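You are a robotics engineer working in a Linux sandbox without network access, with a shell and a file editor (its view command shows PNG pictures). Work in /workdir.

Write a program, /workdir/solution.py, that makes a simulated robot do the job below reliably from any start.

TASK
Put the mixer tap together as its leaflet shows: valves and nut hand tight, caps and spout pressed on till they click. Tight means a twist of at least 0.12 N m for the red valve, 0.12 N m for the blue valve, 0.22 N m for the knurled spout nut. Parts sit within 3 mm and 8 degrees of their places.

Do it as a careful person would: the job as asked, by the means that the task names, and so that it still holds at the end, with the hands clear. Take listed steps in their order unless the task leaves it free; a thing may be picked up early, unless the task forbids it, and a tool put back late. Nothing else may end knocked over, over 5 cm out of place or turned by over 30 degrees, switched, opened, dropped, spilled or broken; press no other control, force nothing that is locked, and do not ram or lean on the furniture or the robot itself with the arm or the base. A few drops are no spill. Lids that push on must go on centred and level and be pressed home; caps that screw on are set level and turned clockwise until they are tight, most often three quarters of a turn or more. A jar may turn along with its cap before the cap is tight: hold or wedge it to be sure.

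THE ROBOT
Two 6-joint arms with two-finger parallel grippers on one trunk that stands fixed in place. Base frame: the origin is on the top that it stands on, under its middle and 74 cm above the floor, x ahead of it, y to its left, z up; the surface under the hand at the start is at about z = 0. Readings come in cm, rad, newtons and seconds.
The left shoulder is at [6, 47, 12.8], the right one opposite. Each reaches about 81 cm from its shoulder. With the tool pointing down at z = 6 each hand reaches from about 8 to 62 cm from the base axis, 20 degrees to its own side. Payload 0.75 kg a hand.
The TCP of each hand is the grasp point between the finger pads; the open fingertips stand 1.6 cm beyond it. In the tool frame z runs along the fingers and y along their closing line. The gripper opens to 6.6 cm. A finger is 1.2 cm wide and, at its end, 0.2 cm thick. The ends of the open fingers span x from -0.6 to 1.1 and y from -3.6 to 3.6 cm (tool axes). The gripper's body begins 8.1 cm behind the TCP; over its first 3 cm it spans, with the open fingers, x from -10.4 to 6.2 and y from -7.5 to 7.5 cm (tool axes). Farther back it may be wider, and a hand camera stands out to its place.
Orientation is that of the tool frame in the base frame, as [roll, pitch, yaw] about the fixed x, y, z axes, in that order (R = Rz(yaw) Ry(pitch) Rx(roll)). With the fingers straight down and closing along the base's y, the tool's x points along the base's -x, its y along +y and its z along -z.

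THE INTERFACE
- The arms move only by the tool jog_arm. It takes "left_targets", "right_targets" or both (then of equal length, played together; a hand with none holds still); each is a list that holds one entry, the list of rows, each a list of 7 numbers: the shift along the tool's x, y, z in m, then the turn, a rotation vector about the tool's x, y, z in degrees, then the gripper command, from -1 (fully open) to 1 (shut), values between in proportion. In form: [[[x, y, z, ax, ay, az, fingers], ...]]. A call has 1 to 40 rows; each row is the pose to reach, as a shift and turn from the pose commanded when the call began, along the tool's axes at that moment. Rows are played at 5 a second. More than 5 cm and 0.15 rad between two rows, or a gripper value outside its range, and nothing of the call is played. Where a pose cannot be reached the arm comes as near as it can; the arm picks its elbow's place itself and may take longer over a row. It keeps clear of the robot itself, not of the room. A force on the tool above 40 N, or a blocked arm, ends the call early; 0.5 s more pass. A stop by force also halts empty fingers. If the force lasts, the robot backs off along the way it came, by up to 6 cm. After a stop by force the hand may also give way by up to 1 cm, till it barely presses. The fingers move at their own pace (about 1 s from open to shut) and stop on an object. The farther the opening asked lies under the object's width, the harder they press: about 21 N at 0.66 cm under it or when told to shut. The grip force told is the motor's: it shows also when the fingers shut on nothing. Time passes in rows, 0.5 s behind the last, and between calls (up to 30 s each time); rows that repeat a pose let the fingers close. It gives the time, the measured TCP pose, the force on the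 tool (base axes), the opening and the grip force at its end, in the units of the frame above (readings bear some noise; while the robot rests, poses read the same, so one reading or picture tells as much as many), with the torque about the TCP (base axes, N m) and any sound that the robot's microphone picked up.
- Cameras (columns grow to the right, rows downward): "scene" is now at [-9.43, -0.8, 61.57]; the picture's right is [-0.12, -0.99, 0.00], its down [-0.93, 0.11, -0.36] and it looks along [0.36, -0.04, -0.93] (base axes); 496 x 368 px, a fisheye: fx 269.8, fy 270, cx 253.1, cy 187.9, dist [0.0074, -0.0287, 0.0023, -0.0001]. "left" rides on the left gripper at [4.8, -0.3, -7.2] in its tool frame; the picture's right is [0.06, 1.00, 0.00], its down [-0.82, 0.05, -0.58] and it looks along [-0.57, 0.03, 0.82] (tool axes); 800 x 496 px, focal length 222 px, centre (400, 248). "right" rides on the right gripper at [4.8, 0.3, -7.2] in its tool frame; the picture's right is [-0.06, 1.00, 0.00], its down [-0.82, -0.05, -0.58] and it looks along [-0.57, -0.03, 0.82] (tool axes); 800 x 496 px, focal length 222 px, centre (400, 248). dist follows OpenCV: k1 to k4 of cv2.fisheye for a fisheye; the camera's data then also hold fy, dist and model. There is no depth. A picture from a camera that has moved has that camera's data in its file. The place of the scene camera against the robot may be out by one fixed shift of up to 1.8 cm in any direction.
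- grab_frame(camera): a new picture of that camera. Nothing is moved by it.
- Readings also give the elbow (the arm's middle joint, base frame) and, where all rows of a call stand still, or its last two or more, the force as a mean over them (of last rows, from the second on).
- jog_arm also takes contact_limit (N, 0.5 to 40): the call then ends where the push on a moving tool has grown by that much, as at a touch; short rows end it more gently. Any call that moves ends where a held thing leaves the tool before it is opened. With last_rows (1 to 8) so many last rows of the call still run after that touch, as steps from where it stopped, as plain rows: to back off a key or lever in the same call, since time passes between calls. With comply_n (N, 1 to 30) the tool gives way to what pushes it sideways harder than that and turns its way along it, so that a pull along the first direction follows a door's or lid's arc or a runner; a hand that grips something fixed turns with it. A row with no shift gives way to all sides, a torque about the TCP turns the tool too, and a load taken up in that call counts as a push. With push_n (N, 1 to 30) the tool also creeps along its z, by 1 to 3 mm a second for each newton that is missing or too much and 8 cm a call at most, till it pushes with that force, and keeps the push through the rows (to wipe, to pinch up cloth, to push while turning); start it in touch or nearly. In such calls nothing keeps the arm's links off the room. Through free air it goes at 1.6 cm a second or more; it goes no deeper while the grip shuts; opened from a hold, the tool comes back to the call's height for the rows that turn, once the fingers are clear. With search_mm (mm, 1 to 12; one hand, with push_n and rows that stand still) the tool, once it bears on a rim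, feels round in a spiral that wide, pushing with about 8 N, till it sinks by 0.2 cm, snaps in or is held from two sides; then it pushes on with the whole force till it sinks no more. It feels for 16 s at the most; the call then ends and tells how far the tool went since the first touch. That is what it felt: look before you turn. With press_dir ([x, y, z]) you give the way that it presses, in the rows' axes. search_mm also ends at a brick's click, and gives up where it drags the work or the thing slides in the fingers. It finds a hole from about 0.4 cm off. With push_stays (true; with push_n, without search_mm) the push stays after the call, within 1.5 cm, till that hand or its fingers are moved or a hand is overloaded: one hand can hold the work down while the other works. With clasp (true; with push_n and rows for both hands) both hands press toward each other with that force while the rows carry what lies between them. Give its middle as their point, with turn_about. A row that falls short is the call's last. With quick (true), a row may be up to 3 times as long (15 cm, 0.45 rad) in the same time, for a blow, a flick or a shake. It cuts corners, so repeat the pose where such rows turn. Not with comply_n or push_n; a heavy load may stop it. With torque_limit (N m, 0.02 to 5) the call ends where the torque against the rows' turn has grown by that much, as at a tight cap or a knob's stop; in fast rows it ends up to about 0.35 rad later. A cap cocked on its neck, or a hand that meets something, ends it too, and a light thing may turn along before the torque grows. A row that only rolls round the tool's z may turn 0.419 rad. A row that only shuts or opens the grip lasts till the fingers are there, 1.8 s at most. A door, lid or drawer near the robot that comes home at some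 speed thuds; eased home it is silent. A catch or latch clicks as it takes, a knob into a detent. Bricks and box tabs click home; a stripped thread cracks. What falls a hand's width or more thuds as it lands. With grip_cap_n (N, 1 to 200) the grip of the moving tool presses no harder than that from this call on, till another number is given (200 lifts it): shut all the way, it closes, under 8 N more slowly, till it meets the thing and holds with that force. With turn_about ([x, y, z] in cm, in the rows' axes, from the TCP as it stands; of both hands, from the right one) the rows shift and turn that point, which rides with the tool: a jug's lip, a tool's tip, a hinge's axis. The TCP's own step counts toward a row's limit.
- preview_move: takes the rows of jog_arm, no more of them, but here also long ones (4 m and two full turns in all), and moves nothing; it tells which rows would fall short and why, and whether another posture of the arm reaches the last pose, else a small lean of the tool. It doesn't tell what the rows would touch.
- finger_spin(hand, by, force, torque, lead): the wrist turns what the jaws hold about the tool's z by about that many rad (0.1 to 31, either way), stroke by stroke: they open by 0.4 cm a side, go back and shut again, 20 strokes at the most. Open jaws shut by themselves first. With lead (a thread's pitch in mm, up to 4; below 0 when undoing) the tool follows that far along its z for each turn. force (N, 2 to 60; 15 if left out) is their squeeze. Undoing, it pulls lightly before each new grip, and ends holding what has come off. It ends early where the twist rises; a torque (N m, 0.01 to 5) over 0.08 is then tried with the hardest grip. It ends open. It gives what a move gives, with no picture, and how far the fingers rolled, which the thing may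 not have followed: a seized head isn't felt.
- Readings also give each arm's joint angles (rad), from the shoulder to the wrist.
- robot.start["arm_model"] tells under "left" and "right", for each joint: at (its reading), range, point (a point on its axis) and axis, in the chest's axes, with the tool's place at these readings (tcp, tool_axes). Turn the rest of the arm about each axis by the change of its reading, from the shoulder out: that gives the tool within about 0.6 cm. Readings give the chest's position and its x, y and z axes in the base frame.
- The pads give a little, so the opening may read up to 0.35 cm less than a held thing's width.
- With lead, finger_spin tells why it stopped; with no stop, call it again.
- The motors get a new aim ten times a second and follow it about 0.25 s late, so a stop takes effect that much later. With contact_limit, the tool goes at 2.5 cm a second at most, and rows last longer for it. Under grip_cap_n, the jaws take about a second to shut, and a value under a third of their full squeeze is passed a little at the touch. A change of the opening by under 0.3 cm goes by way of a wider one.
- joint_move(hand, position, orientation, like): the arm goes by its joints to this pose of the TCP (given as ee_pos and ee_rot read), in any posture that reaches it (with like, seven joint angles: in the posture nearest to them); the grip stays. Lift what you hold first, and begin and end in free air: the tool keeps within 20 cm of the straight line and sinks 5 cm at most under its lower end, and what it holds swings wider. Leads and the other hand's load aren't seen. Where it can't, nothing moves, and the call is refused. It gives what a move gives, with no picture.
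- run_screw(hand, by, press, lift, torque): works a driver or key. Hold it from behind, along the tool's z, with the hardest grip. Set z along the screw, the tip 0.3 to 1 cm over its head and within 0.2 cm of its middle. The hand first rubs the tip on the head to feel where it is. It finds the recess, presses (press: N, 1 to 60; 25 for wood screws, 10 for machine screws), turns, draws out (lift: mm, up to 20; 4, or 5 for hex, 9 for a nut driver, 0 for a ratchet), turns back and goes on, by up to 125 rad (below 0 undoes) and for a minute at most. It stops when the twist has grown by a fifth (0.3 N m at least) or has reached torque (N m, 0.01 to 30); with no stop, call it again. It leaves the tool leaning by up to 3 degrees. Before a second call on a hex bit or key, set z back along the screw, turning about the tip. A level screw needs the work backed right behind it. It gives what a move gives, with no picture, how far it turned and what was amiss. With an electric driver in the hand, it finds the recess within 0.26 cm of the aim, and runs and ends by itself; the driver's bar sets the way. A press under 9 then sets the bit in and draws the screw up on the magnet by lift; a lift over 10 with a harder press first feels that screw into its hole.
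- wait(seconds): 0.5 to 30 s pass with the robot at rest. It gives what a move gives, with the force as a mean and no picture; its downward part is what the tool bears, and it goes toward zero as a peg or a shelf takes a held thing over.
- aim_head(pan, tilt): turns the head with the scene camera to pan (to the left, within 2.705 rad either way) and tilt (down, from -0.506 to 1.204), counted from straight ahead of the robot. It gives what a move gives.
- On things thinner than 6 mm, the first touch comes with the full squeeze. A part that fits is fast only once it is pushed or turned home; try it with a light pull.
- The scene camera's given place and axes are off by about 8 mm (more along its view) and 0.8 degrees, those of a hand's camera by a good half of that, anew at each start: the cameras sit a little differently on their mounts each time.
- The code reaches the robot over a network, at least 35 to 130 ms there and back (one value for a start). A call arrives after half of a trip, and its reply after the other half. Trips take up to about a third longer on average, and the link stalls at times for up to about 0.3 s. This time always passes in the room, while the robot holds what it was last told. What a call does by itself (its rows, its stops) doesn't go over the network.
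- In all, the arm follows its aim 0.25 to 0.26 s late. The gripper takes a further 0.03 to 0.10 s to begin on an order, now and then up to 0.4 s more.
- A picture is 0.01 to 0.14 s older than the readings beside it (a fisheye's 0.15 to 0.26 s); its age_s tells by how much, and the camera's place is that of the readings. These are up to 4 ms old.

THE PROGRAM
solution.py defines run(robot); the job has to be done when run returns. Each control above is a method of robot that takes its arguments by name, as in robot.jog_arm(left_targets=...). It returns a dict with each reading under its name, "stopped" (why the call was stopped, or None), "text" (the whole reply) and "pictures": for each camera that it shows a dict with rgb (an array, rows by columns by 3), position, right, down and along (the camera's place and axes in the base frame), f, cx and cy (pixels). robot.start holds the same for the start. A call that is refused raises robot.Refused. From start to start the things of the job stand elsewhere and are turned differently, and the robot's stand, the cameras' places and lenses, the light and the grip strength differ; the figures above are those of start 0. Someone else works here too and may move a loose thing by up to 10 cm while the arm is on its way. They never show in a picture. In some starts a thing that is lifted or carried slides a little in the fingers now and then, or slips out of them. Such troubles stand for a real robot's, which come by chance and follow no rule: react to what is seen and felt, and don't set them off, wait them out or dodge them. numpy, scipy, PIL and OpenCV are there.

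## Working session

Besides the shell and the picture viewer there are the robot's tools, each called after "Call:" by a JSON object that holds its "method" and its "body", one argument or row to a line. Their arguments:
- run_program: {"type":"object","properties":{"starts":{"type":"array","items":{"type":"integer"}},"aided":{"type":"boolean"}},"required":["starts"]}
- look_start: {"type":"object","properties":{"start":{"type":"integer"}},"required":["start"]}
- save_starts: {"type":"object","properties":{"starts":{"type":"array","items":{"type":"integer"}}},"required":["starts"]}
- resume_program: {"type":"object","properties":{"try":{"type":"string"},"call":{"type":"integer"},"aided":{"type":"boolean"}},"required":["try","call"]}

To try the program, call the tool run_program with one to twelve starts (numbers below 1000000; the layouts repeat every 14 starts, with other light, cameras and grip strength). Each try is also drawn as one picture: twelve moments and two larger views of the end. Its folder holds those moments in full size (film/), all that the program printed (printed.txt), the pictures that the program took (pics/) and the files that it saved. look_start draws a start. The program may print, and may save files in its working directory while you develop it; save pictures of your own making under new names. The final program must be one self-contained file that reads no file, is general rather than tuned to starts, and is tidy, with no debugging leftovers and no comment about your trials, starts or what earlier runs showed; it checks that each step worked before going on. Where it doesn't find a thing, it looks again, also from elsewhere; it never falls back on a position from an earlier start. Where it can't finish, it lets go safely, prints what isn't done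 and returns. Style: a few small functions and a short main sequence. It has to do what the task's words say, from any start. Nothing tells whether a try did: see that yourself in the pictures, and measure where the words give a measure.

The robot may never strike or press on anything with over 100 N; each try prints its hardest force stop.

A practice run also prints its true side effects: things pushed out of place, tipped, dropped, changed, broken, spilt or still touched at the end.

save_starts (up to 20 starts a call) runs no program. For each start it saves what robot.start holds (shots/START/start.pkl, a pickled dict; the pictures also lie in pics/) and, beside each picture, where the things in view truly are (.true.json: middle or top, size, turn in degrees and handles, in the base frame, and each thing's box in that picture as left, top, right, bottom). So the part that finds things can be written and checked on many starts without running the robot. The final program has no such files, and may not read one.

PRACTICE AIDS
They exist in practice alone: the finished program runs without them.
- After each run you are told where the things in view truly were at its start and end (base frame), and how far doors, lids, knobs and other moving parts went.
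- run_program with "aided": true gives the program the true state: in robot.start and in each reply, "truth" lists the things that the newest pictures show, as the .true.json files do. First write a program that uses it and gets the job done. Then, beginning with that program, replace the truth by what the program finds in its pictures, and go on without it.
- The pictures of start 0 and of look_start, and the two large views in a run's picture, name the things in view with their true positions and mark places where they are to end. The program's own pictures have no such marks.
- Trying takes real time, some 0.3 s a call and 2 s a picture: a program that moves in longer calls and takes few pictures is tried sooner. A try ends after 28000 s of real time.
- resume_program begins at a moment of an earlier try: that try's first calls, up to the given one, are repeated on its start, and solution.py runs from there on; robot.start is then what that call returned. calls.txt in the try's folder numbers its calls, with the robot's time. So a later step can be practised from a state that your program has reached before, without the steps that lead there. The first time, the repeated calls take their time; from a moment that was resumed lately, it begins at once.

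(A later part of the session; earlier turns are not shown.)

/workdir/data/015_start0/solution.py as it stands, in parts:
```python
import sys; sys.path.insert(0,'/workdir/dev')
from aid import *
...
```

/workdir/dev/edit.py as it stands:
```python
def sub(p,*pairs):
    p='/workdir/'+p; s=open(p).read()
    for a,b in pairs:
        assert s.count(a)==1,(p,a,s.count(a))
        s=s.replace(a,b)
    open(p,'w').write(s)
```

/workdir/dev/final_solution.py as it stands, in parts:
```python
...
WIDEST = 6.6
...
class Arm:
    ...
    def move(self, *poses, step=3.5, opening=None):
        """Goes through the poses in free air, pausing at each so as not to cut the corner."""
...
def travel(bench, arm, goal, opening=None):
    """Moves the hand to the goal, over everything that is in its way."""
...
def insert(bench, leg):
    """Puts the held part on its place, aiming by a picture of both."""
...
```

```bash
cd /workdir && cat src/65_bench.py src/70_handling.py
```

```text
# ---------------------------------------------------------------- the bench and what is on it

# Views for the left hand, mirrored for the right one: x, y, z, and yaw and lean in degrees.
TABLE_VIEWS = [(30, 38, 25, 0, 0), (39, 44, 25, 35, 0), (42, 32, 24, 0, 12), (39, 17, 23, -20, 15), (31, 16, 23, -90, 0),
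               (27, 13, 22, 0, 0), (18, 15, 22, -5, -5), (19, 17, 22, -90, 0), (13, 23, 22, -150, 0), (9, 21, 23, 155, 0),
               (15, 29, 23, 0, 0), (27, 30, 24, 80, 0)]
OUTER_VIEWS = [(44, 50, 26, 20, 10), (43, 58, 26, 0, 10), (36, 60, 26, 45, 5), (28, 67, 26, 70, 0), (33, 68, 26, 20, 0)]
JIG_VIEWS = [(-7, 4, 15, 0, 5), (-3, 9, 14, -80, -5), (0, 12, 14, -130, 0), (-8, 12, 14, -35, 20), (-4, 6, 16, 40, -5),
             (-3, 3, 12, -30, -8)]
ALL_PARTS = [PLATE, SPOUT, *VALVES, *CAPS, LIMITER, NUT, *[RING] * 3, *[HANDLE] * 2, *[SHROUD] * 2, *[SEAT] * 2]
AT_FIRST, FALLEN, ANYHOW = range(3)


def view_pose(arm, x, y, z, yaw, lean):
    return pointing((x, y * arm.side, z), np.radians(yaw) * arm.side, np.radians(lean))


class Bench:
    """The two arms and all that is known of the things on the table, in the jig's frame."""

    def __init__(self, robot):
        self.robot, self.arms = robot, [Arm(robot, name) for name in ("left", "right")]
        self.parts, self.fixtures, self.clutter, self.robot_solids, self.mirages = [], {}, [], [], []
        self.last_seen, self.random = np.array([-15.0, 0, 0]), np.random.default_rng(0)

    def time(self):
        return max(arm.time for arm in self.arms)

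    def obstacles(self, without=None):
        others = [*self.fixtures.values(), *(part for part in self.parts if part is not without)]
        return [*JIG, *self.robot_solids, *self.clutter, *(hull for thing in others for hull in thing.hulls)]

    def solids(self, without=None):
        others = [*self.fixtures.values(), *(part for part in self.parts if part is not without)]
        return [*JIG, *(solid for thing in others for solid in thing.solids)]

    def tap(self):
        return [*JIG, *(solid for part in self.parts if part.fitted and part.kind not in BUSHES for solid in part.solids)]

    def spout_home(self):
        return self.fixtures[STAND].pose @ up(0.6)

    def busy_arms(self):
        return [arm for arm in self.arms if not arm.parked]

    def fitted(self, kind, y):
        return next((part for part in self.parts if part.fitted and part.kind is kind and abs(part.pose[1, 3] - y) < 2), None)

    def missing(self):
        counts = collections.Counter(ALL_PARTS) - collections.Counter(part.kind for part in self.parts)
        return list(counts.elements())

    def lose(self, part):
        self.parts.remove(part)
        self.last_seen = part.pose[:3, 3]

    def doubt(self, part):
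        """Forgets a loose part that is not there or cannot be got at; after a second time it is sought elsewhere first."""
        self.lose(part)
        self.mirages.append(part)

    def area(self, state):
        """The cells in which things are looked for: those about the jig first; for fallen parts, only those in reach."""
        spans = np.min([norm((CELLS - apply(arm.base, [arm.shoulder]))[..., :2], axis=2) for arm in self.arms], 0)
        return ((abs(CELLS[..., 1]) < 50) | (state == ANYHOW)) & ((spans < 68) | (state == AT_FIRST))

    def set_up(self):
        """Finds the jig, calibrates both arms on it and takes stock of the table."""
        for arm in self.arms:
            arm.move(pointing((25, 38 * arm.side, 28), -0.4 * arm.side))
        base, pictures = inv(find_jig(self.robot)), []
        self.robot_solids = [solid.moved(base) for solid in (cylinder("black", 5.5, -1, 8), cylinder("black", 3, -1, 60))]
        for arm in self.arms:
            arm.base = arm.first_base = base
            calibrate_mount(arm)
            poses = [*(base @ view_pose(arm, *view) for view in TABLE_VIEWS), *(view_pose(arm, *view) for view in JIG_VIEWS)]
            for index, pose in enumerate(poses):
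                if index == len(TABLE_VIEWS):
                    arm.move(raised(arm, poses[index], 24))
                arm.move(raised(arm, pose, 0))
                pictures.append(arm.look())
                sight_jig(pictures[-1], JIG)
            if len(arm.jig_views) < 4:
                raise Trouble(f"the {arm.name} hand's camera does not find the jig")
            arm.move(raised(arm, arm.pose, 24), base @ pointing((25, 38 * arm.side, 28), -0.4 * arm.side))
        for picture in pictures:
            picture.pose = picture.arm.pose_at(picture.joints) @ picture.arm.mount
        self.take_stock(pictures, AT_FIRST)
        self.clutter = unknown_things(pictures, self.solids())

    def take_stock(self, pictures, state):
        """Forgets the loose parts that are no longer where they were, and looks for all that are missing."""
        for picture in pictures:
            picture.materials = materials_in(picture)
        for kind in STAND, RACK, LEAFLET:
            if kind not in self.fixtures:
                fit = best(find(pictures, kind, 0, [], self.solids(), self.area(state)))
                self.fixtures[kind] = Part(kind, frame(fit.pose[:3, 3] * (1, 1, 0)) @ about("z", heading(fit.pose)))
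        self.parts = [part for part in self.parts if part.fitted or self.still_there(pictures, part)]
        for kind, count in collections.Counter(self.missing()).items():
            for fit in sorted(self.sightings(pictures, kind, state), key=lambda fit: -fit.quality):
                known, doubts = (sum(norm((fit.pose - part.pose)[:3, 3]) < 1.5 for part in parts if part.kind is kind)
                                 for parts in (self.parts, self.mirages))
                if count and not known and doubts < 2 and fit.quality > kind.sure * (0.8 if state == AT_FIRST else 1):
                    note("found", kind.name, fit.quality, fit.pose[:3, 3], np.degrees(tilt_of(fit.pose)))
                    self.parts.append(Part(kind, fit.pose, strayed=state != AT_FIRST))
                    count -= 1

    def still_there(self, pictures, part):
        points = apply(part.pose, part.kind.balls[:, :3])
        views = [view for view in best_views(pictures, points, 4)
                 if sample(view.free, view.project(points)).all() and unit(view.pose[:3, 3] - points[0])[2] > 0.6]
        return len(views) < 2 or locate(views, part.kind, part.pose, 0.4, self.solids(part)).quality > 0.17

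    def sightings(self, pictures, kind, state):
        """Fits of a kind of part wherever it may rest. The spout may also be in its stand, or have fallen over its post."""
        fallen, small = state != AT_FIRST, kind.radius < 4
        supports = [*self.fixtures[RACK].solids] if kind is RING or fallen else []
        for part in self.parts:
            if part.kind is PLATE and small and (part.fitted or kind.colour not in ("chrome", "black")):
                supports += part.solids
        if small and fallen:
            supports += [*JIG[:4], *self.fixtures[STAND].solids[:2]]
        others = [solid for solid in (*self.solids(), *self.robot_solids, *self.clutter) if solid not in supports]
        tilts, area = [0] * (kind is not SPOUT) + [*kind.tilts] * fallen, self.area(state)
        fits = [fit for tilt in tilts for fit in find(pictures, kind, tilt, supports, others, area)]
        if small and state == ANYHOW:
            beside = area & (widened(footprint(supports), 3) > 0)
            fits += [fit for tilt in (25, 55, 85, 125, 155) for fit in find(pictures, kind, tilt, supports, others, beside)]
        if kind is SPOUT:
            guesses = [(self.spout_home(), 0.3, 0.004)]
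            for yaw, pitch in lattice(np.linspace(-0.3, 0.3, 7), (1.58, 1.72)) if fallen else ():
                on_post = self.fixtures[STAND].pose @ frame((9.7, 0, 11.15)) @ about("z", yaw) @ about("y", pitch)
                guesses.append((on_post @ up(-8), 1.5, 0.1))
            for guess, within, wobble in guesses:
                views = best_views(pictures, apply(guess, kind.balls[:, :3]), 5, 0)
                fits.append(locate(views, kind, guess, within, self.solids(), wobble))
        return [fit for fit in fits if not self.printed(kind, fit)]

    def printed(self, kind, fit):
        """Whether a fit may be mere print: a drawing in the leaflet, or the jig's label of a cap's colour."""
        middles = apply(fit.pose, [solid.middle for solid in kind.solids])
        labels = [solid for solid in JIG_LABELS if kind in CAPS and MATERIALS[solid.material] == kind.colour]
        return clearance(self.fixtures[LEAFLET].solids, middles, 0.0).min() < -0.5 or clearance(labels, middles, 0.0).min() < 1.5

    def look_from(self, arm, poses):
        pictures = []
        for pose in poses:
            for height in pose[2, 3] + np.array([0, 4, 8]):
                view = raised(arm, pose, height)
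                if arm.reaches(view) and crowding(arm, view, WIDEST, self.obstacles()) < 0.05:
                    travel(self, arm, view, opening=WIDEST)
                    pictures.append(arm.look())
                    break
        return pictures

    def look_round(self, place):
        arm = min(self.arms, key=lambda arm: norm(apply(arm.base, [arm.shoulder]) - place))
        yaw = np.arctan2(*(place - apply(arm.base, [arm.shoulder])[0])[1::-1])
        views = [(7, 0, 0, 0, 10), (2, 8, 0, -50, 0), (-5, 5, 0, -20, 0), (-5, -5, 0, 20, 0), (2, -8, 0, 50, 0), (0, 0, 0, 0, -5)]
        return self.look_from(arm, [frame((*place[:2], 17)) @ about("z", yaw) @ view_pose(arm, *view) for view in views])

    def search(self, kind=None):
        """Looks for the missing parts: round where one was seen last, then all over the table, from other places each time.

        For the kind that is needed now, it goes on to look farther out and for one that leans on something.
        """
        for attempt in range(6):
            if not self.missing() or (attempt > 1 and kind not in self.missing()):
                return
            if attempt == 4:
                self.mirages.clear()
            shift = self.random.uniform(-2, 2, 3) * (1, 1, 0)
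            if attempt % 2:
                views, pictures = TABLE_VIEWS + OUTER_VIEWS * (attempt > 1), []
                for arm in self.arms:
                    pictures += self.look_from(arm, [frame(shift) @ arm.base @ view_pose(arm, *view) for view in views])
            else:
                pictures = self.look_round(self.last_seen + shift)
            if pictures:
                self.take_stock(pictures, FALLEN if attempt < 2 else ANYHOW)
            if attempt in (3, 5):
                self.clutter += unknown_things(pictures, self.solids() + self.clutter)

# ---------------------------------------------------------------- handling

def sight(bench, arm, part, hold):
    """Brings the open hand over a part that it is to hold so, and finds the part from two places on the way."""
    pictures, rise = [], rise_over(part, part.pose @ inv(hold))
    travel(bench, arm, lookout(part.pose @ inv(hold), rise + 1), opening=WIDEST)
    for within in 1.0, 0.3:
        pictures.append(arm.look())
        wobble = 0.004 if part.pose[2, 2] > 0.999 else 0.06
        starts = [(np.zeros(3), within)]
        if part.kind is SPOUT and not part.upright:
            starts += [(shift, 0.25) for shift in lattice(*[np.linspace(-1.2, 1.2, 5)] * 2, [0])]
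        fit = best(locate(pictures, part.kind, frame(shift) @ part.pose, span, bench.solids(part), wobble)
                   for shift, span in starts)
        note("located", fit.quality, (fit.pose - part.pose)[:3, 3])
        if fit.quality < 0.8 * part.kind.sure:
            if not part.turned:
                bench.doubt(part)
            raise Trouble(f"the {part.kind.name} is not where it was")
        part.put(fit.pose)
        arm.settle(up(rise) @ part.pose @ inv(hold))
    if part.strayed and 180 in part.kind.tilts:
        other = locate(pictures, part.kind, part.kind.reversed(part.pose), 0.3, bench.solids(part), wobble)
        note("reversed", fit.quality, other.quality)
        if other.quality > 1.1 * fit.quality:
            part.put(other.pose)
            raise Trouble(f"the {part.kind.name} rests the other way round")


def close_on(arm, kind, tool):
    """Lowers the hand into the pose, shuts it and checks that it has the part. A ring is so flat that it takes a touch-down."""
    depth = 0.3 * (kind is RING)
    arm.grip(kind.opening)
    for _ in range(4):
        arm.settle(up(0.7) @ tool)
        stopped, miss = arm.settle(up(-depth) @ tool), (arm.pose - tool)[:3, 3]
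        note("down", miss, arm.force)
        if stopped or arm.force[2] > 14 or (-0.25 - depth < miss[2] < 0.25 and abs(miss @ tool[:3, 0]) < 0.3):
            break
    if stopped or miss[2] > 0.45:
        raise Trouble(f"the hand does not get down to the {kind.name}")
    arm.grip(0)
    note("width", arm.width)
    if not kind.width - 0.5 < arm.width < max(kind.width + 0.4, 3.2 * (kind in VALVES)):
        raise Trouble(f"the fingers missed the {kind.name}")


def pick(bench, leg, part):
    """Takes the part, and notes its pose in the tool's frame as the arm's hold; along some axes the fingers centre it."""
    arm, kind = leg.arm, part.kind
    sight(bench, arm, part, leg.hold)
    off_rail_end = 0.03 * (bench.fixtures[RACK].pose - part.pose)[:3, 3] * (1, 1, 0) * (kind is RING and 1 < part.pose[2, 3] < 2)
    close_on(arm, kind, frame(off_rail_end) @ part.pose @ inv(leg.hold))
    arm.part, arm.hold, arm.sounds = part, inv(arm.pose) @ part.pose, ""
    centred = {RING: [1, 2], HANDLE: [0, 1]}.get(kind, [1])
    arm.hold[centred, 3] = leg.hold[centred, 3]
    note("grip", arm.width, (arm.hold - leg.hold)[:3, 3])
    lift(arm, 3.2 if kind is SPOUT else 2)


def from_the_side(arm):
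    """Whether the hand holds the spout with one finger inside its arch."""
    return arm.part is not None and arm.part.kind is SPOUT and abs(arm.hold[1, 1]) < 0.5


def measure_hold(arm):
    """Corrects the hold by a picture of the held part, which it returns. It may have slid down, and the spout swivelled."""
    picture, kind, held, pivot = arm.look(), arm.part.kind, arm.pose @ arm.hold, arm.pose @ frame(PAD)
    guesses = [up(-slide) @ held for slide in np.arange(0, min(kind.height, 2.6), 0.5)]
    if kind is SPOUT:
        for slide in (-1, -0.5, 0, 0.5, 1) if from_the_side(arm) else [0]:
            guesses.extend(pivot @ about("y", np.linspace(-0.39, 0.39, 27)) @ inv(pivot) @ held @ up(slide))
    fit = max((Fit([picture], kind.solids, guess, (0.2, 0.06, 0.15, 0.01, 0.04, 0.01), (8, 6, 4, 3, 2, 2), pivot=pivot)
               for guess in guesses), key=lambda fit: fit.quality - 0.1 * np.sqrt(norm((fit.pose - held)[:3, 3])))
    trace(arm, kind, "hold", fit.quality, fit.count, untwist(inv(pivot) @ fit.pose @ inv(arm.pose @ arm.hold) @ pivot) * (1, 1, 1, 57, 57, 57))
    arm.hold = inv(arm.pose) @ fit.pose
    picture.hide(kind.solids, fit.pose)
    return picture


def let_go(arm, part, pose):
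    part.put(pose)
    hooked, arm.part = from_the_side(arm) and part.upright, None
    arm.grip(WIDEST if part.kind is HANDLE else part.kind.opening)
    if hooked:
        arm.settle(frame(-3.5 * unit(arm.pose[:3, 2] * (1, 1, 0))) @ arm.pose)
    lift(arm, rise_over(part, arm.pose) + 0.5)


def set_down(bench, arm, goal):
    part = arm.part
    travel(bench, arm, up(2) @ goal @ inv(arm.hold))
    measure_hold(arm)
    for height in 0.6, -0.15:
        arm.settle(up(height) @ goal @ inv(arm.hold))
    held = arm.pose @ arm.hold
    points = apply(held, part.kind.points)
    standing = frame((*(points.min(0) + points.max(0))[:2] / 2, 0)) @ about("z", heading(held))
    let_go(arm, part, standing if tilt_of(goal) < 0.8 else up(-points[:, 2].min()) @ held)


def put_back(bench, arm):
    """Puts the held part on an open place of the table; a spout that is held from above goes into its stand."""
    kind = arm.part.kind
    standing = kind is SPOUT and arm.hold[2, 2] < -0.7 and not from_the_side(arm)
    if standing:
        home = arm.part.pose if arm.part.pose[2, 2] > 0.999 else bench.spout_home()
        goals, costs, rise = home @ about("z", ALL_ROUND), 0.1 * abs(wrap(ALL_ROUND)), 4
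    else:
        goals, costs, _, rise = onto_table(kind, free_spot(bench, arm.part), np.pi / 2 * (kind is SPOUT))(arm.hold)
    goal = goals[np.argmin(costs + awkwardness(arm, goals @ inv(arm.hold), kind.opening, rise, bench.obstacles(arm.part)))]
    if not standing:
        return set_down(bench, arm, goal)
    for _ in range(3):
        travel(bench, arm, up(rise) @ goal @ inv(arm.hold))
        measure_hold(arm)
        if lower(arm, goal):
            break
    let_go(arm, arm.part, goal)


def shift_to_table(bench, part, shared=False, then=None):
    """Moves a part to an open place of the table: upright, or on its side if the next move, `then`, goes better from there."""
    spot = free_spot(bench, part, shared)
    leg = Leg(np.inf, None, None, None) if then else best_leg(bench, part, onto_table(part.kind, spot))
    if leg.cost > 4 and part.kind.tilts and not part.upright:
        leg = min(leg, onto_side(bench, part, spot, then or onto_table(part.kind, spot)), key=lambda leg: leg.cost)
    note("to table", leg.cost, *((leg.arm.name, leg.goal[:3, 3], np.degrees(tilt_of(leg.goal))) if leg.arm else ()))
    if leg.cost > 150:
        bench.doubt(part)
        raise Trouble(f"no hand can get at the {part.kind.name}")
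    pick(bench, leg, part)
    set_down(bench, leg.arm, leg.goal)
```

```bash
cd /workdir && cat src/80_assembly.py src/90_main.py
```

```text
# ---------------------------------------------------------------- assembly

TRIES = [(0, 0), (0, 0), (0.1, 0), (-0.05, 0.09), (-0.05, -0.09), (-0.14, 0)]
TIGHT = {RED_VALVE: 0.3, BLUE_VALVE: 0.3, NUT: 0.42}
THREAD, THREAD_TURN, STROKE = 0.5, 19.0, 4 * np.pi / 3
CLICKING = *CAPS, SPOUT
# The quality of fit that a part's empty place on the tap does not reach.
BEYOND_DOUBT = {PLATE: 0.31, SEAT: 0.45, LIMITER: 0.45, RING: 0.31, RED_VALVE: 0.37, BLUE_VALVE: 0.37, NUT: 0.37, SHROUD: 0.39,
                HANDLE: 0.24, RED_CAP: 0.41, BLUE_CAP: 0.41, SPOUT: 0.25}


def tap_error(bench, picture, place):
    """How far the tap lies from where the arm's calibration has it, as this picture shows."""
    pivot = frame(place[:3, 3])
    fit = Fit([picture], bench.tap(), np.eye(4), (0.3, 0.3, 0.2, 0.005, 0.005, 0.005), (8, 5, 3, 2, 2), pivot=pivot)
    note("tap", fit.quality, fit.count, untwist(inv(pivot) @ fit.pose @ pivot)[:3])
    return fit.pose if fit.quality > 0.2 else np.eye(4)


def has_entered(kind, foot):
    """Whether a part with its foot there is in its place, or will slide home when it is let go."""
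    height, off_centre = foot[2], norm(foot[:2])
    if kind is HANDLE:
        return height < STEM_TOP - 1.3
    if kind is RING and off_centre < 0.09:
        return height < LIP - 0.07
    return height < kind.inside and (kind not in CAPS or off_centre < 0.15)


def lower(arm, goal):
    """Lowers the held part onto its place by short steps, and tries beside where it catches; tells whether it went in."""
    kind, level, drifts = arm.part.kind, arm.part.kind.entry, [np.zeros(2)]

    def tool_at(height, aside=(0, 0)):
        return frame((*aside, height - kind.seat)) @ goal @ inv(arm.hold)

    def foot():
        return (arm.pose @ arm.hold - goal)[:3, 3] + (0, 0, kind.seat)

    if kind.clear > kind.entry:
        arm.settle(tool_at(kind.clear + 1.2))
    for aside in TRIES:
        aside = aside - np.mean(drifts, 0)
        arm.hop(tool_at(level, aside), arm.hold[:3, 3])
        drifts.append(foot()[:2] - aside)
        trace(arm, kind, "hop", foot())
        if kind in BUSHES and LIP - 0.4 < foot()[2] < LIP - 0.12:
            arm.settle(tool_at(LIP - 0.6, foot()[:2] / 2))
            trace(arm, kind, "deep", foot())
        while kind.inside < foot()[2] < level - 0.2:
            level = foot()[2]
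            arm.settle(tool_at(max(level - 0.7, kind.inside - 0.5), foot()[:2] / 2))
            trace(arm, kind, "step", foot())
        if kind is PLATE and foot()[2] > kind.inside:
            arm.press(8, search_mm=3)
            trace(arm, kind, "search", foot())
        if "snap" in arm.sounds or has_entered(kind, foot()):
            return True
        level = min(max(foot()[2], kind.inside) + 0.1, kind.entry)
    return False


def click_home(arm):
    for force in 5, 8, 11:
        if "snap" not in arm.sounds:
            arm.press(force)
            trace(arm, arm.part.kind, "press", arm.sounds)
    return "snap" in arm.sounds


def insert(bench, leg):
    """Puts the held part on its place, aiming by a picture of both."""
    arm, kind = leg.arm, leg.arm.part.kind
    rise = kind.clear - kind.seat + 1.8
    for _ in range(3):
        travel(bench, arm, lookout(leg.goal @ inv(arm.hold), rise))
        goal = tap_error(bench, measure_hold(arm), up(kind.entry - kind.seat) @ leg.goal) @ leg.goal
        tool = goal @ inv(arm.hold)
        if arm.width < kind.width - 0.6:
            raise Trouble(f"the {kind.name} has slid in the fingers")
        swivelled = tilt_of(inv(leg.hold) @ arm.hold) > (0.6 if kind is SPOUT else 0.2)
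        if swivelled or not arm.reaches(up(rise - 0.4) @ tool, slack=0.03):
            break
        entered = lower(arm, goal)
        if entered and (kind not in CLICKING or click_home(arm)):
            return let_go(arm, arm.part, up(THREAD * (kind in TIGHT)) @ leg.goal)
        lift(arm, tool[2, 3] + rise - 0.3 - arm.pose[2, 3])
        if entered:
            break
    raise Trouble(f"the {kind.name} did not go in")


def brownness(picture, points, in_view=True, percentile=50):
    """How brown the picture is at these points; NaN if it shows too few of them."""
    pixels = picture.project(points)
    colours = sample(picture.image, pixels) + 3.0
    browns = np.log(colours[:, 0] / colours[:, 2])[in_view & (sample(picture.free, pixels) > 0)]
    return np.percentile(browns, percentile) if len(browns) > 5 else np.nan


def bore_contrast(picture, part):
    """How much browner the middle of a port's bottom is than its edge, which a bush down there covers."""
    def bottom(radius):
        points, eye = apply(part.pose, circle(radius, part.kind.height)), picture.pose[:3, 3]
        at_lip = points + (eye - points) * (LIP - points[0, 2]) / (eye[2] - points[0, 2])
        return brownness(picture, points, in_view=norm((at_lip - points.mean(0))[:, :2], axis=1) < 0.8)
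    return bottom(0.15) - bottom(0.62)


def shoulder_contrast(picture, part):
    """How much browner a port's lip is all round than its shoulder, which a seal ring covers."""
    lip, shoulder = (apply(part.pose, circle(radius, 0.33)) for radius in (1.07, 1.52))
    return brownness(picture, lip, percentile=15) - brownness(picture, shoulder, percentile=85)


def hanging_poses(kind, pose, cocked):
    """Poses in which a part may hang over its place: at any height from there to where it enters, upright or cocked.

    A valve may also lie across its port.
    """
    lowest = kind.entry - 0.6 if kind in BUSHES else pose[2, 3]
    heights = np.linspace(lowest, kind.entry, 2 if kind.entry - lowest < 1 else 3) - pose[2, 3]
    turns = [(0, 0, 0), (0, 0, np.pi / 4), *circle(0.35, sides=6)] if cocked else [(0, 0, 0)]
    poses = [up(height) @ pose @ frame((0, 0, kind.waist), turn) @ up(-kind.waist) for height in heights for turn in turns]
    if cocked and kind in VALVES:
        for tilt in 0.9, 1.25, 1.6:
            poses.extend(frame((*pose[:2, 3], LIP + 1.15), circle(tilt, sides=12)) @ up(-1.6))
    return poses


def inspection_views(leg, height):
    """Tool poses over the leg's goal, as upright as the reach allows, from which the camera sees it aslant and from overhead."""
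    hand = leg.goal @ inv(leg.hold) @ about("y", np.pi)
    for lean in np.linspace(0, np.arcsin(hand[2, 0]), 4):
        above = pointing((*leg.goal[:2, 3], height), heading(hand), lean)
        overhead = -(pointing((0, 0, 0), 0, lean) @ leg.arm.mount)[0, 3] - 12 * max(lean - 0.15, 0)
        views = [lookout(above, *offset) for offset in ((0, -2.5), (0, overhead - 1.5), (1.5, overhead - 0.5), (1.5, -1))]
        if leg.arm.reaches(np.array(views)).all():
            break
    return [raised(leg.arm, view, 0) for view in views]


def inspect(bench, leg, kind, expected):
    """Looks, from several places, for a part that left the hand over the leg's goal; tells whether it is fitted.

    It takes less to believe in a part that is expected there. One that hangs over its place counts as loose.
    """
    arm, part, pictures = leg.arm, Part(kind, up(THREAD * (kind in TIGHT)) @ leg.goal), []
    views = inspection_views(leg, max(part.pose[2, 3] + kind.height, LIP + 0.8) + 3.3)
    for pair, cocked in (views[:2], False), (views[2:], True):
        for view in pair:
            arm.move(view) if pictures else travel(bench, arm, view, opening=WIDEST)
            pictures.append(arm.look())
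            pictures[-1].pose = inv(tap_error(bench, pictures[-1], part.pose)) @ pictures[-1].pose
        fit = best(locate(pictures, kind, pose, 0.3, bench.tap(), 0.08 if cocked else 0.05)
                   for pose in hanging_poses(kind, part.pose, cocked))
        miss, certain = untwist(inv(part.pose) @ fit.pose), fit.quality > BEYOND_DOUBT[kind]
        seen = certain or (expected and cocked and fit.quality > 0.2)
        trace(arm, kind, "seen", fit.quality, miss * (1, 1, 1, 57, 57, 57))
        askew = abs(wrap(miss[5], 2 * np.pi / len(kind.headings))) * kind.keyed
        if kind in BUSHES:
            part.fitted = any(bore_contrast(picture, part) > (0.2 if expected else 0.28) for picture in pictures[1:3])
        elif kind is RING and not certain:
            part.fitted = any(shoulder_contrast(picture, part) > 0.2 for picture in pictures)
        elif kind in CLICKING:
            part.fitted = seen and "snap" in arm.sounds and askew < 0.12
        else:
            part.fitted = seen and norm(miss[:2]) < 0.3 and abs(miss[2]) < 0.45 and norm(miss[3:5]) < 0.1 and askew < 0.1
        if part.fitted:
            break
    if part.fitted or certain:
        bench.parts.append(part if part.fitted else Part(kind, fit.pose))
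    return part.fitted


def look_again(bench, leg, kind):
    """Looks for a part that got lost over its place: there, elsewhere, and if it is nowhere else, there again."""
    inspect(bench, leg, kind, expected=False)
    bench.search()
    if kind in bench.missing():
        inspect(bench, leg, kind, expected=True)


def roll(arm, angle, step, sink=0.0, **options):
    """Turns the hand about its own axis, clockwise for angles above zero; returns how far it went."""
    shares = np.linspace(0, 1, int(abs(angle) / step) + 2)[1:]
    before = arm.joints[5]
    for rows in np.array_split(shares, len(shares) // 38 + 1):
        done = abs(arm.joints[5] - before) / abs(angle) if rows[0] > shares[0] else 0
        if arm.jog(np.outer([*rows, rows[-1]] - np.float64(done), (0, 0, sink, 0, 0, angle)), **options)["stopped"]:
            break
    return abs(arm.joints[5] - before)


def tighten(arm, angle, torque):
    """Turns what the fingers hold by up to that angle, creeping once it resists; tells whether the torque was reached."""
    roll(arm, angle, 0.15, angle * THREAD / THREAD_TURN, torque_limit=torque / 2)
    for _ in range(5):
        if 0.1 < abs(arm.torque[2]) < torque:
            roll(arm, 0.05, 0.03)
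    return abs(arm.torque[2]) >= torque


def screw(bench, part):
    """Turns a valve or the nut clockwise, stroke by stroke, until it holds against the twist asked for."""
    kind = part.kind
    holds = inv(pointing((0, 0, kind.grip + PAD[2]), kind.headings))
    options = [(awkwardness(arm, part.pose @ inv(holds), kind.opening, 4, bench.obstacles(part))
                + 9 * abs(arm.joints_for(part.pose @ inv(holds))[:, 5] - arm.side * STROKE / 2), arm) for arm in bench.arms]
    costs, arm = min(options, key=lambda option: option[0].min())
    hold = holds[costs.argmin()]
    sight(bench, arm, part, hold)
    upright = frame((*part.pose[:2, 3], 0)) @ about("z", heading(part.pose))
    for _ in range(9):
        close_on(arm, kind, up(kind.seat + THREAD * max(1 - part.turned / THREAD_TURN, 0)) @ upright @ inv(hold))
        start, turned, tight = arm.joints[5], part.turned, False
        for _ in range(8):
            if not tight and abs(arm.joints[5] - start) < STROKE - 0.1:
                tight = tighten(arm, STROKE - abs(arm.joints[5] - start), TIGHT[kind])
                if arm.width < kind.width - 0.5:
                    raise Trouble(f"the fingers slid off the {kind.name}")
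                part.turned = turned + abs(arm.joints[5] - start)
                trace(arm, kind, "roll", part.turned, arm.torque[2], arm.width, (arm.pose @ hold - upright)[:3, 3])
        if tight:
            let_go(arm, part, frame((0, part.pose[1, 3], kind.seat)) @ about("z", heading(arm.pose @ hold)))
            if part.turned < 0.7 * THREAD_TURN:
                raise Trouble(f"the {kind.name} got tight too early")
            return
        arm.grip(kind.opening)
        roll(arm, -abs(arm.joints[5] - start), 0.35)
    raise Trouble(f"the {kind.name} does not get tight")


def clear_plate(bench):
    """Moves away what stands on the loose cover plate or hangs over it."""
    plates = [hull for part in bench.parts if part.kind is PLATE for hull in part.hulls]
    for part in [part for part in bench.parts if part.kind not in (PLATE, SPOUT)]:
        points = apply(part.pose, part.kind.points)
        if (clearance(plates, points * (1, 1, 0), 0.0)[points[:, 2] > PLATE.height + 0.15] < 0.4).any():
            shift_to_table(bench, part)


def fetch(bench, kind, place):
    """Picks up a part for that place, by way of the table where one hand cannot do it all; one that hangs over it comes first."""
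    bench.search(kind)
    if kind is PLATE:
        clear_plate(bench)
    loose = [part for part in bench.parts if part.kind is kind and not part.fitted]
    hanging = [part for part in loose if norm((part.pose - place)[:2, 3]) < 3]
    ways = onto_tap(kind, place)
    choices = [(best_leg(bench, part, ways), part) for part in hanging or loose]
    if not choices:
        raise Lost(f"the {kind.name} is not to be found")
    leg, part = min(choices, key=lambda choice: (not choice[1].upright, choice[0].cost))
    note("LEG", leg.cost, leg.arm and leg.arm.name, part.pose[:3, 3], leg.arm and np.degrees(tilt_of(about("x", np.pi) @ leg.hold)))
    if kind is SPOUT and part.pose[2, 2] < 0.7 and leg.cost > 20:
        shift_to_table(bench, part, then=ways)
    for _ in range(3):
        if kind is not SPOUT and not part.upright:
            shift_to_table(bench, part)
    if kind is not SPOUT and best_leg(bench, part, ways).cost > 60:
        shift_to_table(bench, part, shared=True)
    leg = best_leg(bench, part, ways)
    if leg.cost > 150 or not (part.upright or kind is SPOUT):
        raise Trouble(f"no hand can bring the {kind.name} to the tap")
    pick(bench, leg, part)
    return leg


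def put_on(bench, leg):
    part = leg.arm.part
    insert(bench, leg)
    bench.lose(part)
    if not inspect(bench, leg, part.kind, expected=True):
        raise Trouble(f"the {part.kind.name} does not sit on its place")



# ---------------------------------------------------------------- the job

STEPS = [(PLATE, MIDDLE), (SEAT, LEFT), (SEAT, RIGHT), (LIMITER, MIDDLE), (RING, LEFT), (RING, MIDDLE), (RING, RIGHT),
         (RED_VALVE, LEFT), (BLUE_VALVE, RIGHT), (NUT, MIDDLE), (SHROUD, LEFT), (SHROUD, RIGHT), (HANDLE, LEFT), (HANDLE, RIGHT),
         (RED_CAP, LEFT), (BLUE_CAP, RIGHT), (SPOUT, MIDDLE)]
ATTEMPTS, PATIENCE_SECONDS = 12, 1000


def recover(bench, arm):
    """Frees a hand after a mishap: what it still holds goes back on the table."""
    arm.failures.append(arm.pose)
    if arm.part and arm.width > 0.3 and not arm.dropped:
        try:
            put_back(bench, arm)
        except Trouble as trouble:
            print(f"Letting go: {trouble}.")
    if arm.part:
        bench.lose(arm.part)
        bench.last_seen = arm.pose[:3, 3]
    arm.part, arm.dropped = None, False
    arm.grip(arm.width + 1.2)
    arm.settle(raised(arm, arm.pose, min(arm.pose[2, 3] + 5, 16)))


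def do_step(bench, kind, y):
    note("STEP", kind.name, y)
    place, leg, lost_there = frame((0, y, kind.seat)) @ about("z", np.pi * (kind is SPOUT)), None, None
    deadline = bench.time() + PATIENCE_SECONDS
    for _ in range(ATTEMPTS):
        if bench.time() > deadline:
            break
        try:
            if lost_there and kind in bench.missing():
                look_again(bench, lost_there, kind)
            if not bench.fitted(kind, y):
                leg = fetch(bench, kind, place)
                put_on(bench, leg)
            if kind in TIGHT:
                screw(bench, bench.fitted(kind, y))
            return
        except Lost:
            raise
        except (Trouble, bench.robot.Refused) as trouble:
            print(f"Trying again: {trouble}.")
            note("TROUBLE", trouble)
            for arm in bench.busy_arms():
                recover(bench, arm)
            if norm((bench.last_seen - place[:3, 3])[:2]) < 4:
                lost_there = leg
    raise Trouble(f"the {kind.name} could not be fitted")


def run(robot):
    bench, steps = Bench(robot), list(STEPS)
    try:
        bench.set_up()
        while steps:
            do_step(bench, *steps[0])
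            steps.pop(0)
        for arm in bench.arms:
            park(bench, arm)
        print("The tap is put together.")
    except Exception as trouble:
        for arm in bench.busy_arms():
            recover(bench, arm)
        print(f"Stopped: {trouble}. Not done: {', '.join(kind.name for kind, _ in steps) or 'parking the arms'}.")
```

```bash
cd /workdir && python - <<'EOF'
import sys
sys.path.insert(0,'/workdir/dev')
from edit import sub
sub('src/80_assembly.py',("            arm.move(view) if pictures else travel(bench, arm, view, opening=WIDEST)\n",
"""            if pictures:
                arm.move(view, step=1.0)
            else:
                travel(bench, arm, view, opening=WIDEST)
"""))
EOF
./build.sh; dev/final.sh; awk 'length>130' dev/final_solution.py; diff runs/024_start112/solution.py dev/final_solution.py
```

```text
1760 dev/core.py
1739 dev/final_solution.py
436,438c436,438
< JIG = [box("wood", (-4.99, 4.82), (-14.35, 14.35), (0.08, BOARD_TOP)),
<        box("red", (-4.6, -3.34), (6.6, 11.38), (BOARD_TOP, BOARD_TOP + 0.02)),
<        box("blue", (-4.6, -3.34), (-11.38, -6.6), (BOARD_TOP, BOARD_TOP + 0.02)),
---
> JIG_LABELS = [box("red", (-4.6, -3.34), (6.6, 11.38), (BOARD_TOP, BOARD_TOP + 0.02)),
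>               box("blue", (-4.6, -3.34), (-11.38, -6.6), (BOARD_TOP, BOARD_TOP + 0.02))]
> JIG = [box("wood", (-4.99, 4.82), (-14.35, 14.35), (0.08, BOARD_TOP)), *JIG_LABELS,
451,452c451,452
< SEAT = Kind("valve seat", bush("white"), 1.35, 1.7, LIP, 6.28, 3.6, tilts=[90], sure=0.36)
< LIMITER = Kind("flow limiter", bush("green"), 1.35, 1.7, LIP, 6.28, 3.6, tilts=[90])
---
> SEAT = Kind("valve seat", bush("white"), 1.35, 1.7, LIP, 6.1, 3.6, tilts=[90], sure=0.36)
> LIMITER = Kind("flow limiter", bush("green"), 1.35, 1.7, LIP, 6.1, 3.6, tilts=[90])
563c563
<         self.width = reply[f"{self.name}_width"]
---
>         self.width, self.time = reply[f"{self.name}_width"], reply["time"]
768a769,772
> def tiles(size):
>     return [np.s_[i:i + size, j:j + size] for i in range(0, CELLS.shape[0], size) for j in range(0, CELLS.shape[1], size)]
> 
> 
865,866c869
<     for i, j in itertools.product(*(range(0, size, 16) for size in allowed.shape)):
<         tile = np.s_[i:i + 16, j:j + 16]
---
>     for tile in tiles(16):
904c907
<     """Prisms round whatever else stands on the table."""
---
>     """Prisms round whatever else stands on the table, tile by tile so that they leave the gaps free."""
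908,910c911,914
<         labels, count = ndimage.label(widened(widened(standing, -0.6), 0.6))
<         for label in range(1, count + 1):
<             outline = cv2.convexHull(CELLS[labels == label][:, :2].astype("f4"))[:, 0]
---
>         taken = widened(widened(standing, -0.6), 0.6) > 0
>         for places in (CELLS[tile][taken[tile]] for tile in tiles(28) if taken[tile].any()):
>             corners = (places[:, None, :2] + lattice((-0.5, 0.5), (-0.5, 0.5)) * CELL).reshape(-1, 2)
>             outline = cv2.convexHull(corners.astype("f4"))[:, 0]
971a976
>     cocked_in_port = kind in BUSHES and part.pose[2, 3] > PLATE_TOP + 1
973c978
<         point = np.maximum(girth[:3, 3], (-np.inf, -np.inf, 0.85))
---
>         point = np.maximum(girth[:3, 3], (-np.inf, -np.inf, LIP + 0.7 if cocked_in_port else 0.85))
1112a1118,1120
>     def time(self):
>         return max(arm.time for arm in self.arms)
> 
1221,1222c1229,1235
<         middles = [solid.middle for solid in kind.solids]
<         return [fit for fit in fits if clearance(self.fixtures[LEAFLET].solids, apply(fit.pose, middles), 0.0).min() > -0.5]
---
>         return [fit for fit in fits if not self.printed(kind, fit)]
> 
>     def printed(self, kind, fit):
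>         """Whether a fit may be mere print: a drawing in the leaflet, or the jig's label of a cap's colour."""
>         middles = apply(fit.pose, [solid.middle for solid in kind.solids])
>         labels = [solid for solid in JIG_LABELS if kind in CAPS and MATERIALS[solid.material] == kind.colour]
>         return clearance(self.fixtures[LEAFLET].solids, middles, 0.0).min() < -0.5 or clearance(labels, middles, 0.0).min() < 1.5
1241c1254
<     def search(self, kind):
---
>     def search(self, kind=None):
1408a1422,1431
> def has_entered(kind, foot):
>     """Whether a part with its foot there is in its place, or will slide home when it is let go."""
>     height, off_centre = foot[2], norm(foot[:2])
>     if kind is HANDLE:
>         return height < STEM_TOP - 1.3
>     if kind is RING and off_centre < 0.09:
>         return height < LIP - 0.07
>     return height < kind.inside and (kind not in CAPS or off_centre < 0.15)
> 
> 
1424a1448,1449
>         if kind in BUSHES and LIP - 0.4 < foot()[2] < LIP - 0.12:
>             arm.settle(tool_at(LIP - 0.6, foot()[:2] / 2))
1430,1432c1455
<         if kind in BUSHES and 6.0 < foot()[2] < kind.inside:
<             arm.settle(tool_at(5.8, foot()[:2] / 2))
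<         if "snap" in arm.sounds or foot()[2] < kind.inside and (kind not in CAPS or norm(foot()[:2]) < 0.15):
---
>         if "snap" in arm.sounds or has_entered(kind, foot()):
1466a1490,1497
> def brownness(picture, points, in_view=True, percentile=50):
>     """How brown the picture is at these points; NaN if it shows too few of them."""
>     pixels = picture.project(points)
>     colours = sample(picture.image, pixels) + 3.0
>     browns = np.log(colours[:, 0] / colours[:, 2])[in_view & (sample(picture.free, pixels) > 0)]
>     return np.percentile(browns, percentile) if len(browns) > 5 else np.nan
> 
> 
1469c1500
<     def brownness(radius):
---
>     def bottom(radius):
1472,1477c1503,1510
<         pixels = picture.project(points)
<         colours = sample(picture.image, pixels) + 3.0
<         in_view = (norm((at_lip - points.mean(0))[:, :2], axis=1) < 0.8) & (sample(picture.free, pixels) > 0)
<         browns = np.log(colours[:, 0] / colours[:, 2])[in_view]
<         return np.median(browns) if len(browns) > 5 else np.nan
<     return brownness(0.15) - brownness(0.62)
---
>         return brownness(picture, points, in_view=norm((at_lip - points.mean(0))[:, :2], axis=1) < 0.8)
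>     return bottom(0.15) - bottom(0.62)
> 
> 
> def shoulder_contrast(picture, part):
>     """How much browner a port's lip is all round than its shoulder, which a seal ring covers."""
>     lip, shoulder = (apply(part.pose, circle(radius, 0.33)) for radius in (1.07, 1.52))
>     return brownness(picture, lip, percentile=15) - brownness(picture, shoulder, percentile=85)
1516c1549,1552
<             arm.move(view) if pictures else travel(bench, arm, view, opening=WIDEST)
---
>             if pictures:
>                 arm.move(view, step=1.0)
>             else:
>                 travel(bench, arm, view, opening=WIDEST)
1525a1562,1563
>         elif kind is RING and not certain:
>             part.fitted = any(shoulder_contrast(picture, part) > 0.2 for picture in pictures)
1540c1578
<     bench.search(kind)
---
>     bench.search()
1580a1619,1620
>                 if arm.width < kind.width - 0.5:
>                     raise Trouble(f"the fingers slid off the {kind.name}")
1640a1681
> ATTEMPTS, PATIENCE_SECONDS = 12, 1000
1661c1702,1705
<     for _ in range(12):
---
>     deadline = bench.time() + PATIENCE_SECONDS
>     for _ in range(ATTEMPTS):
>         if bench.time() > deadline:
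>             break
```

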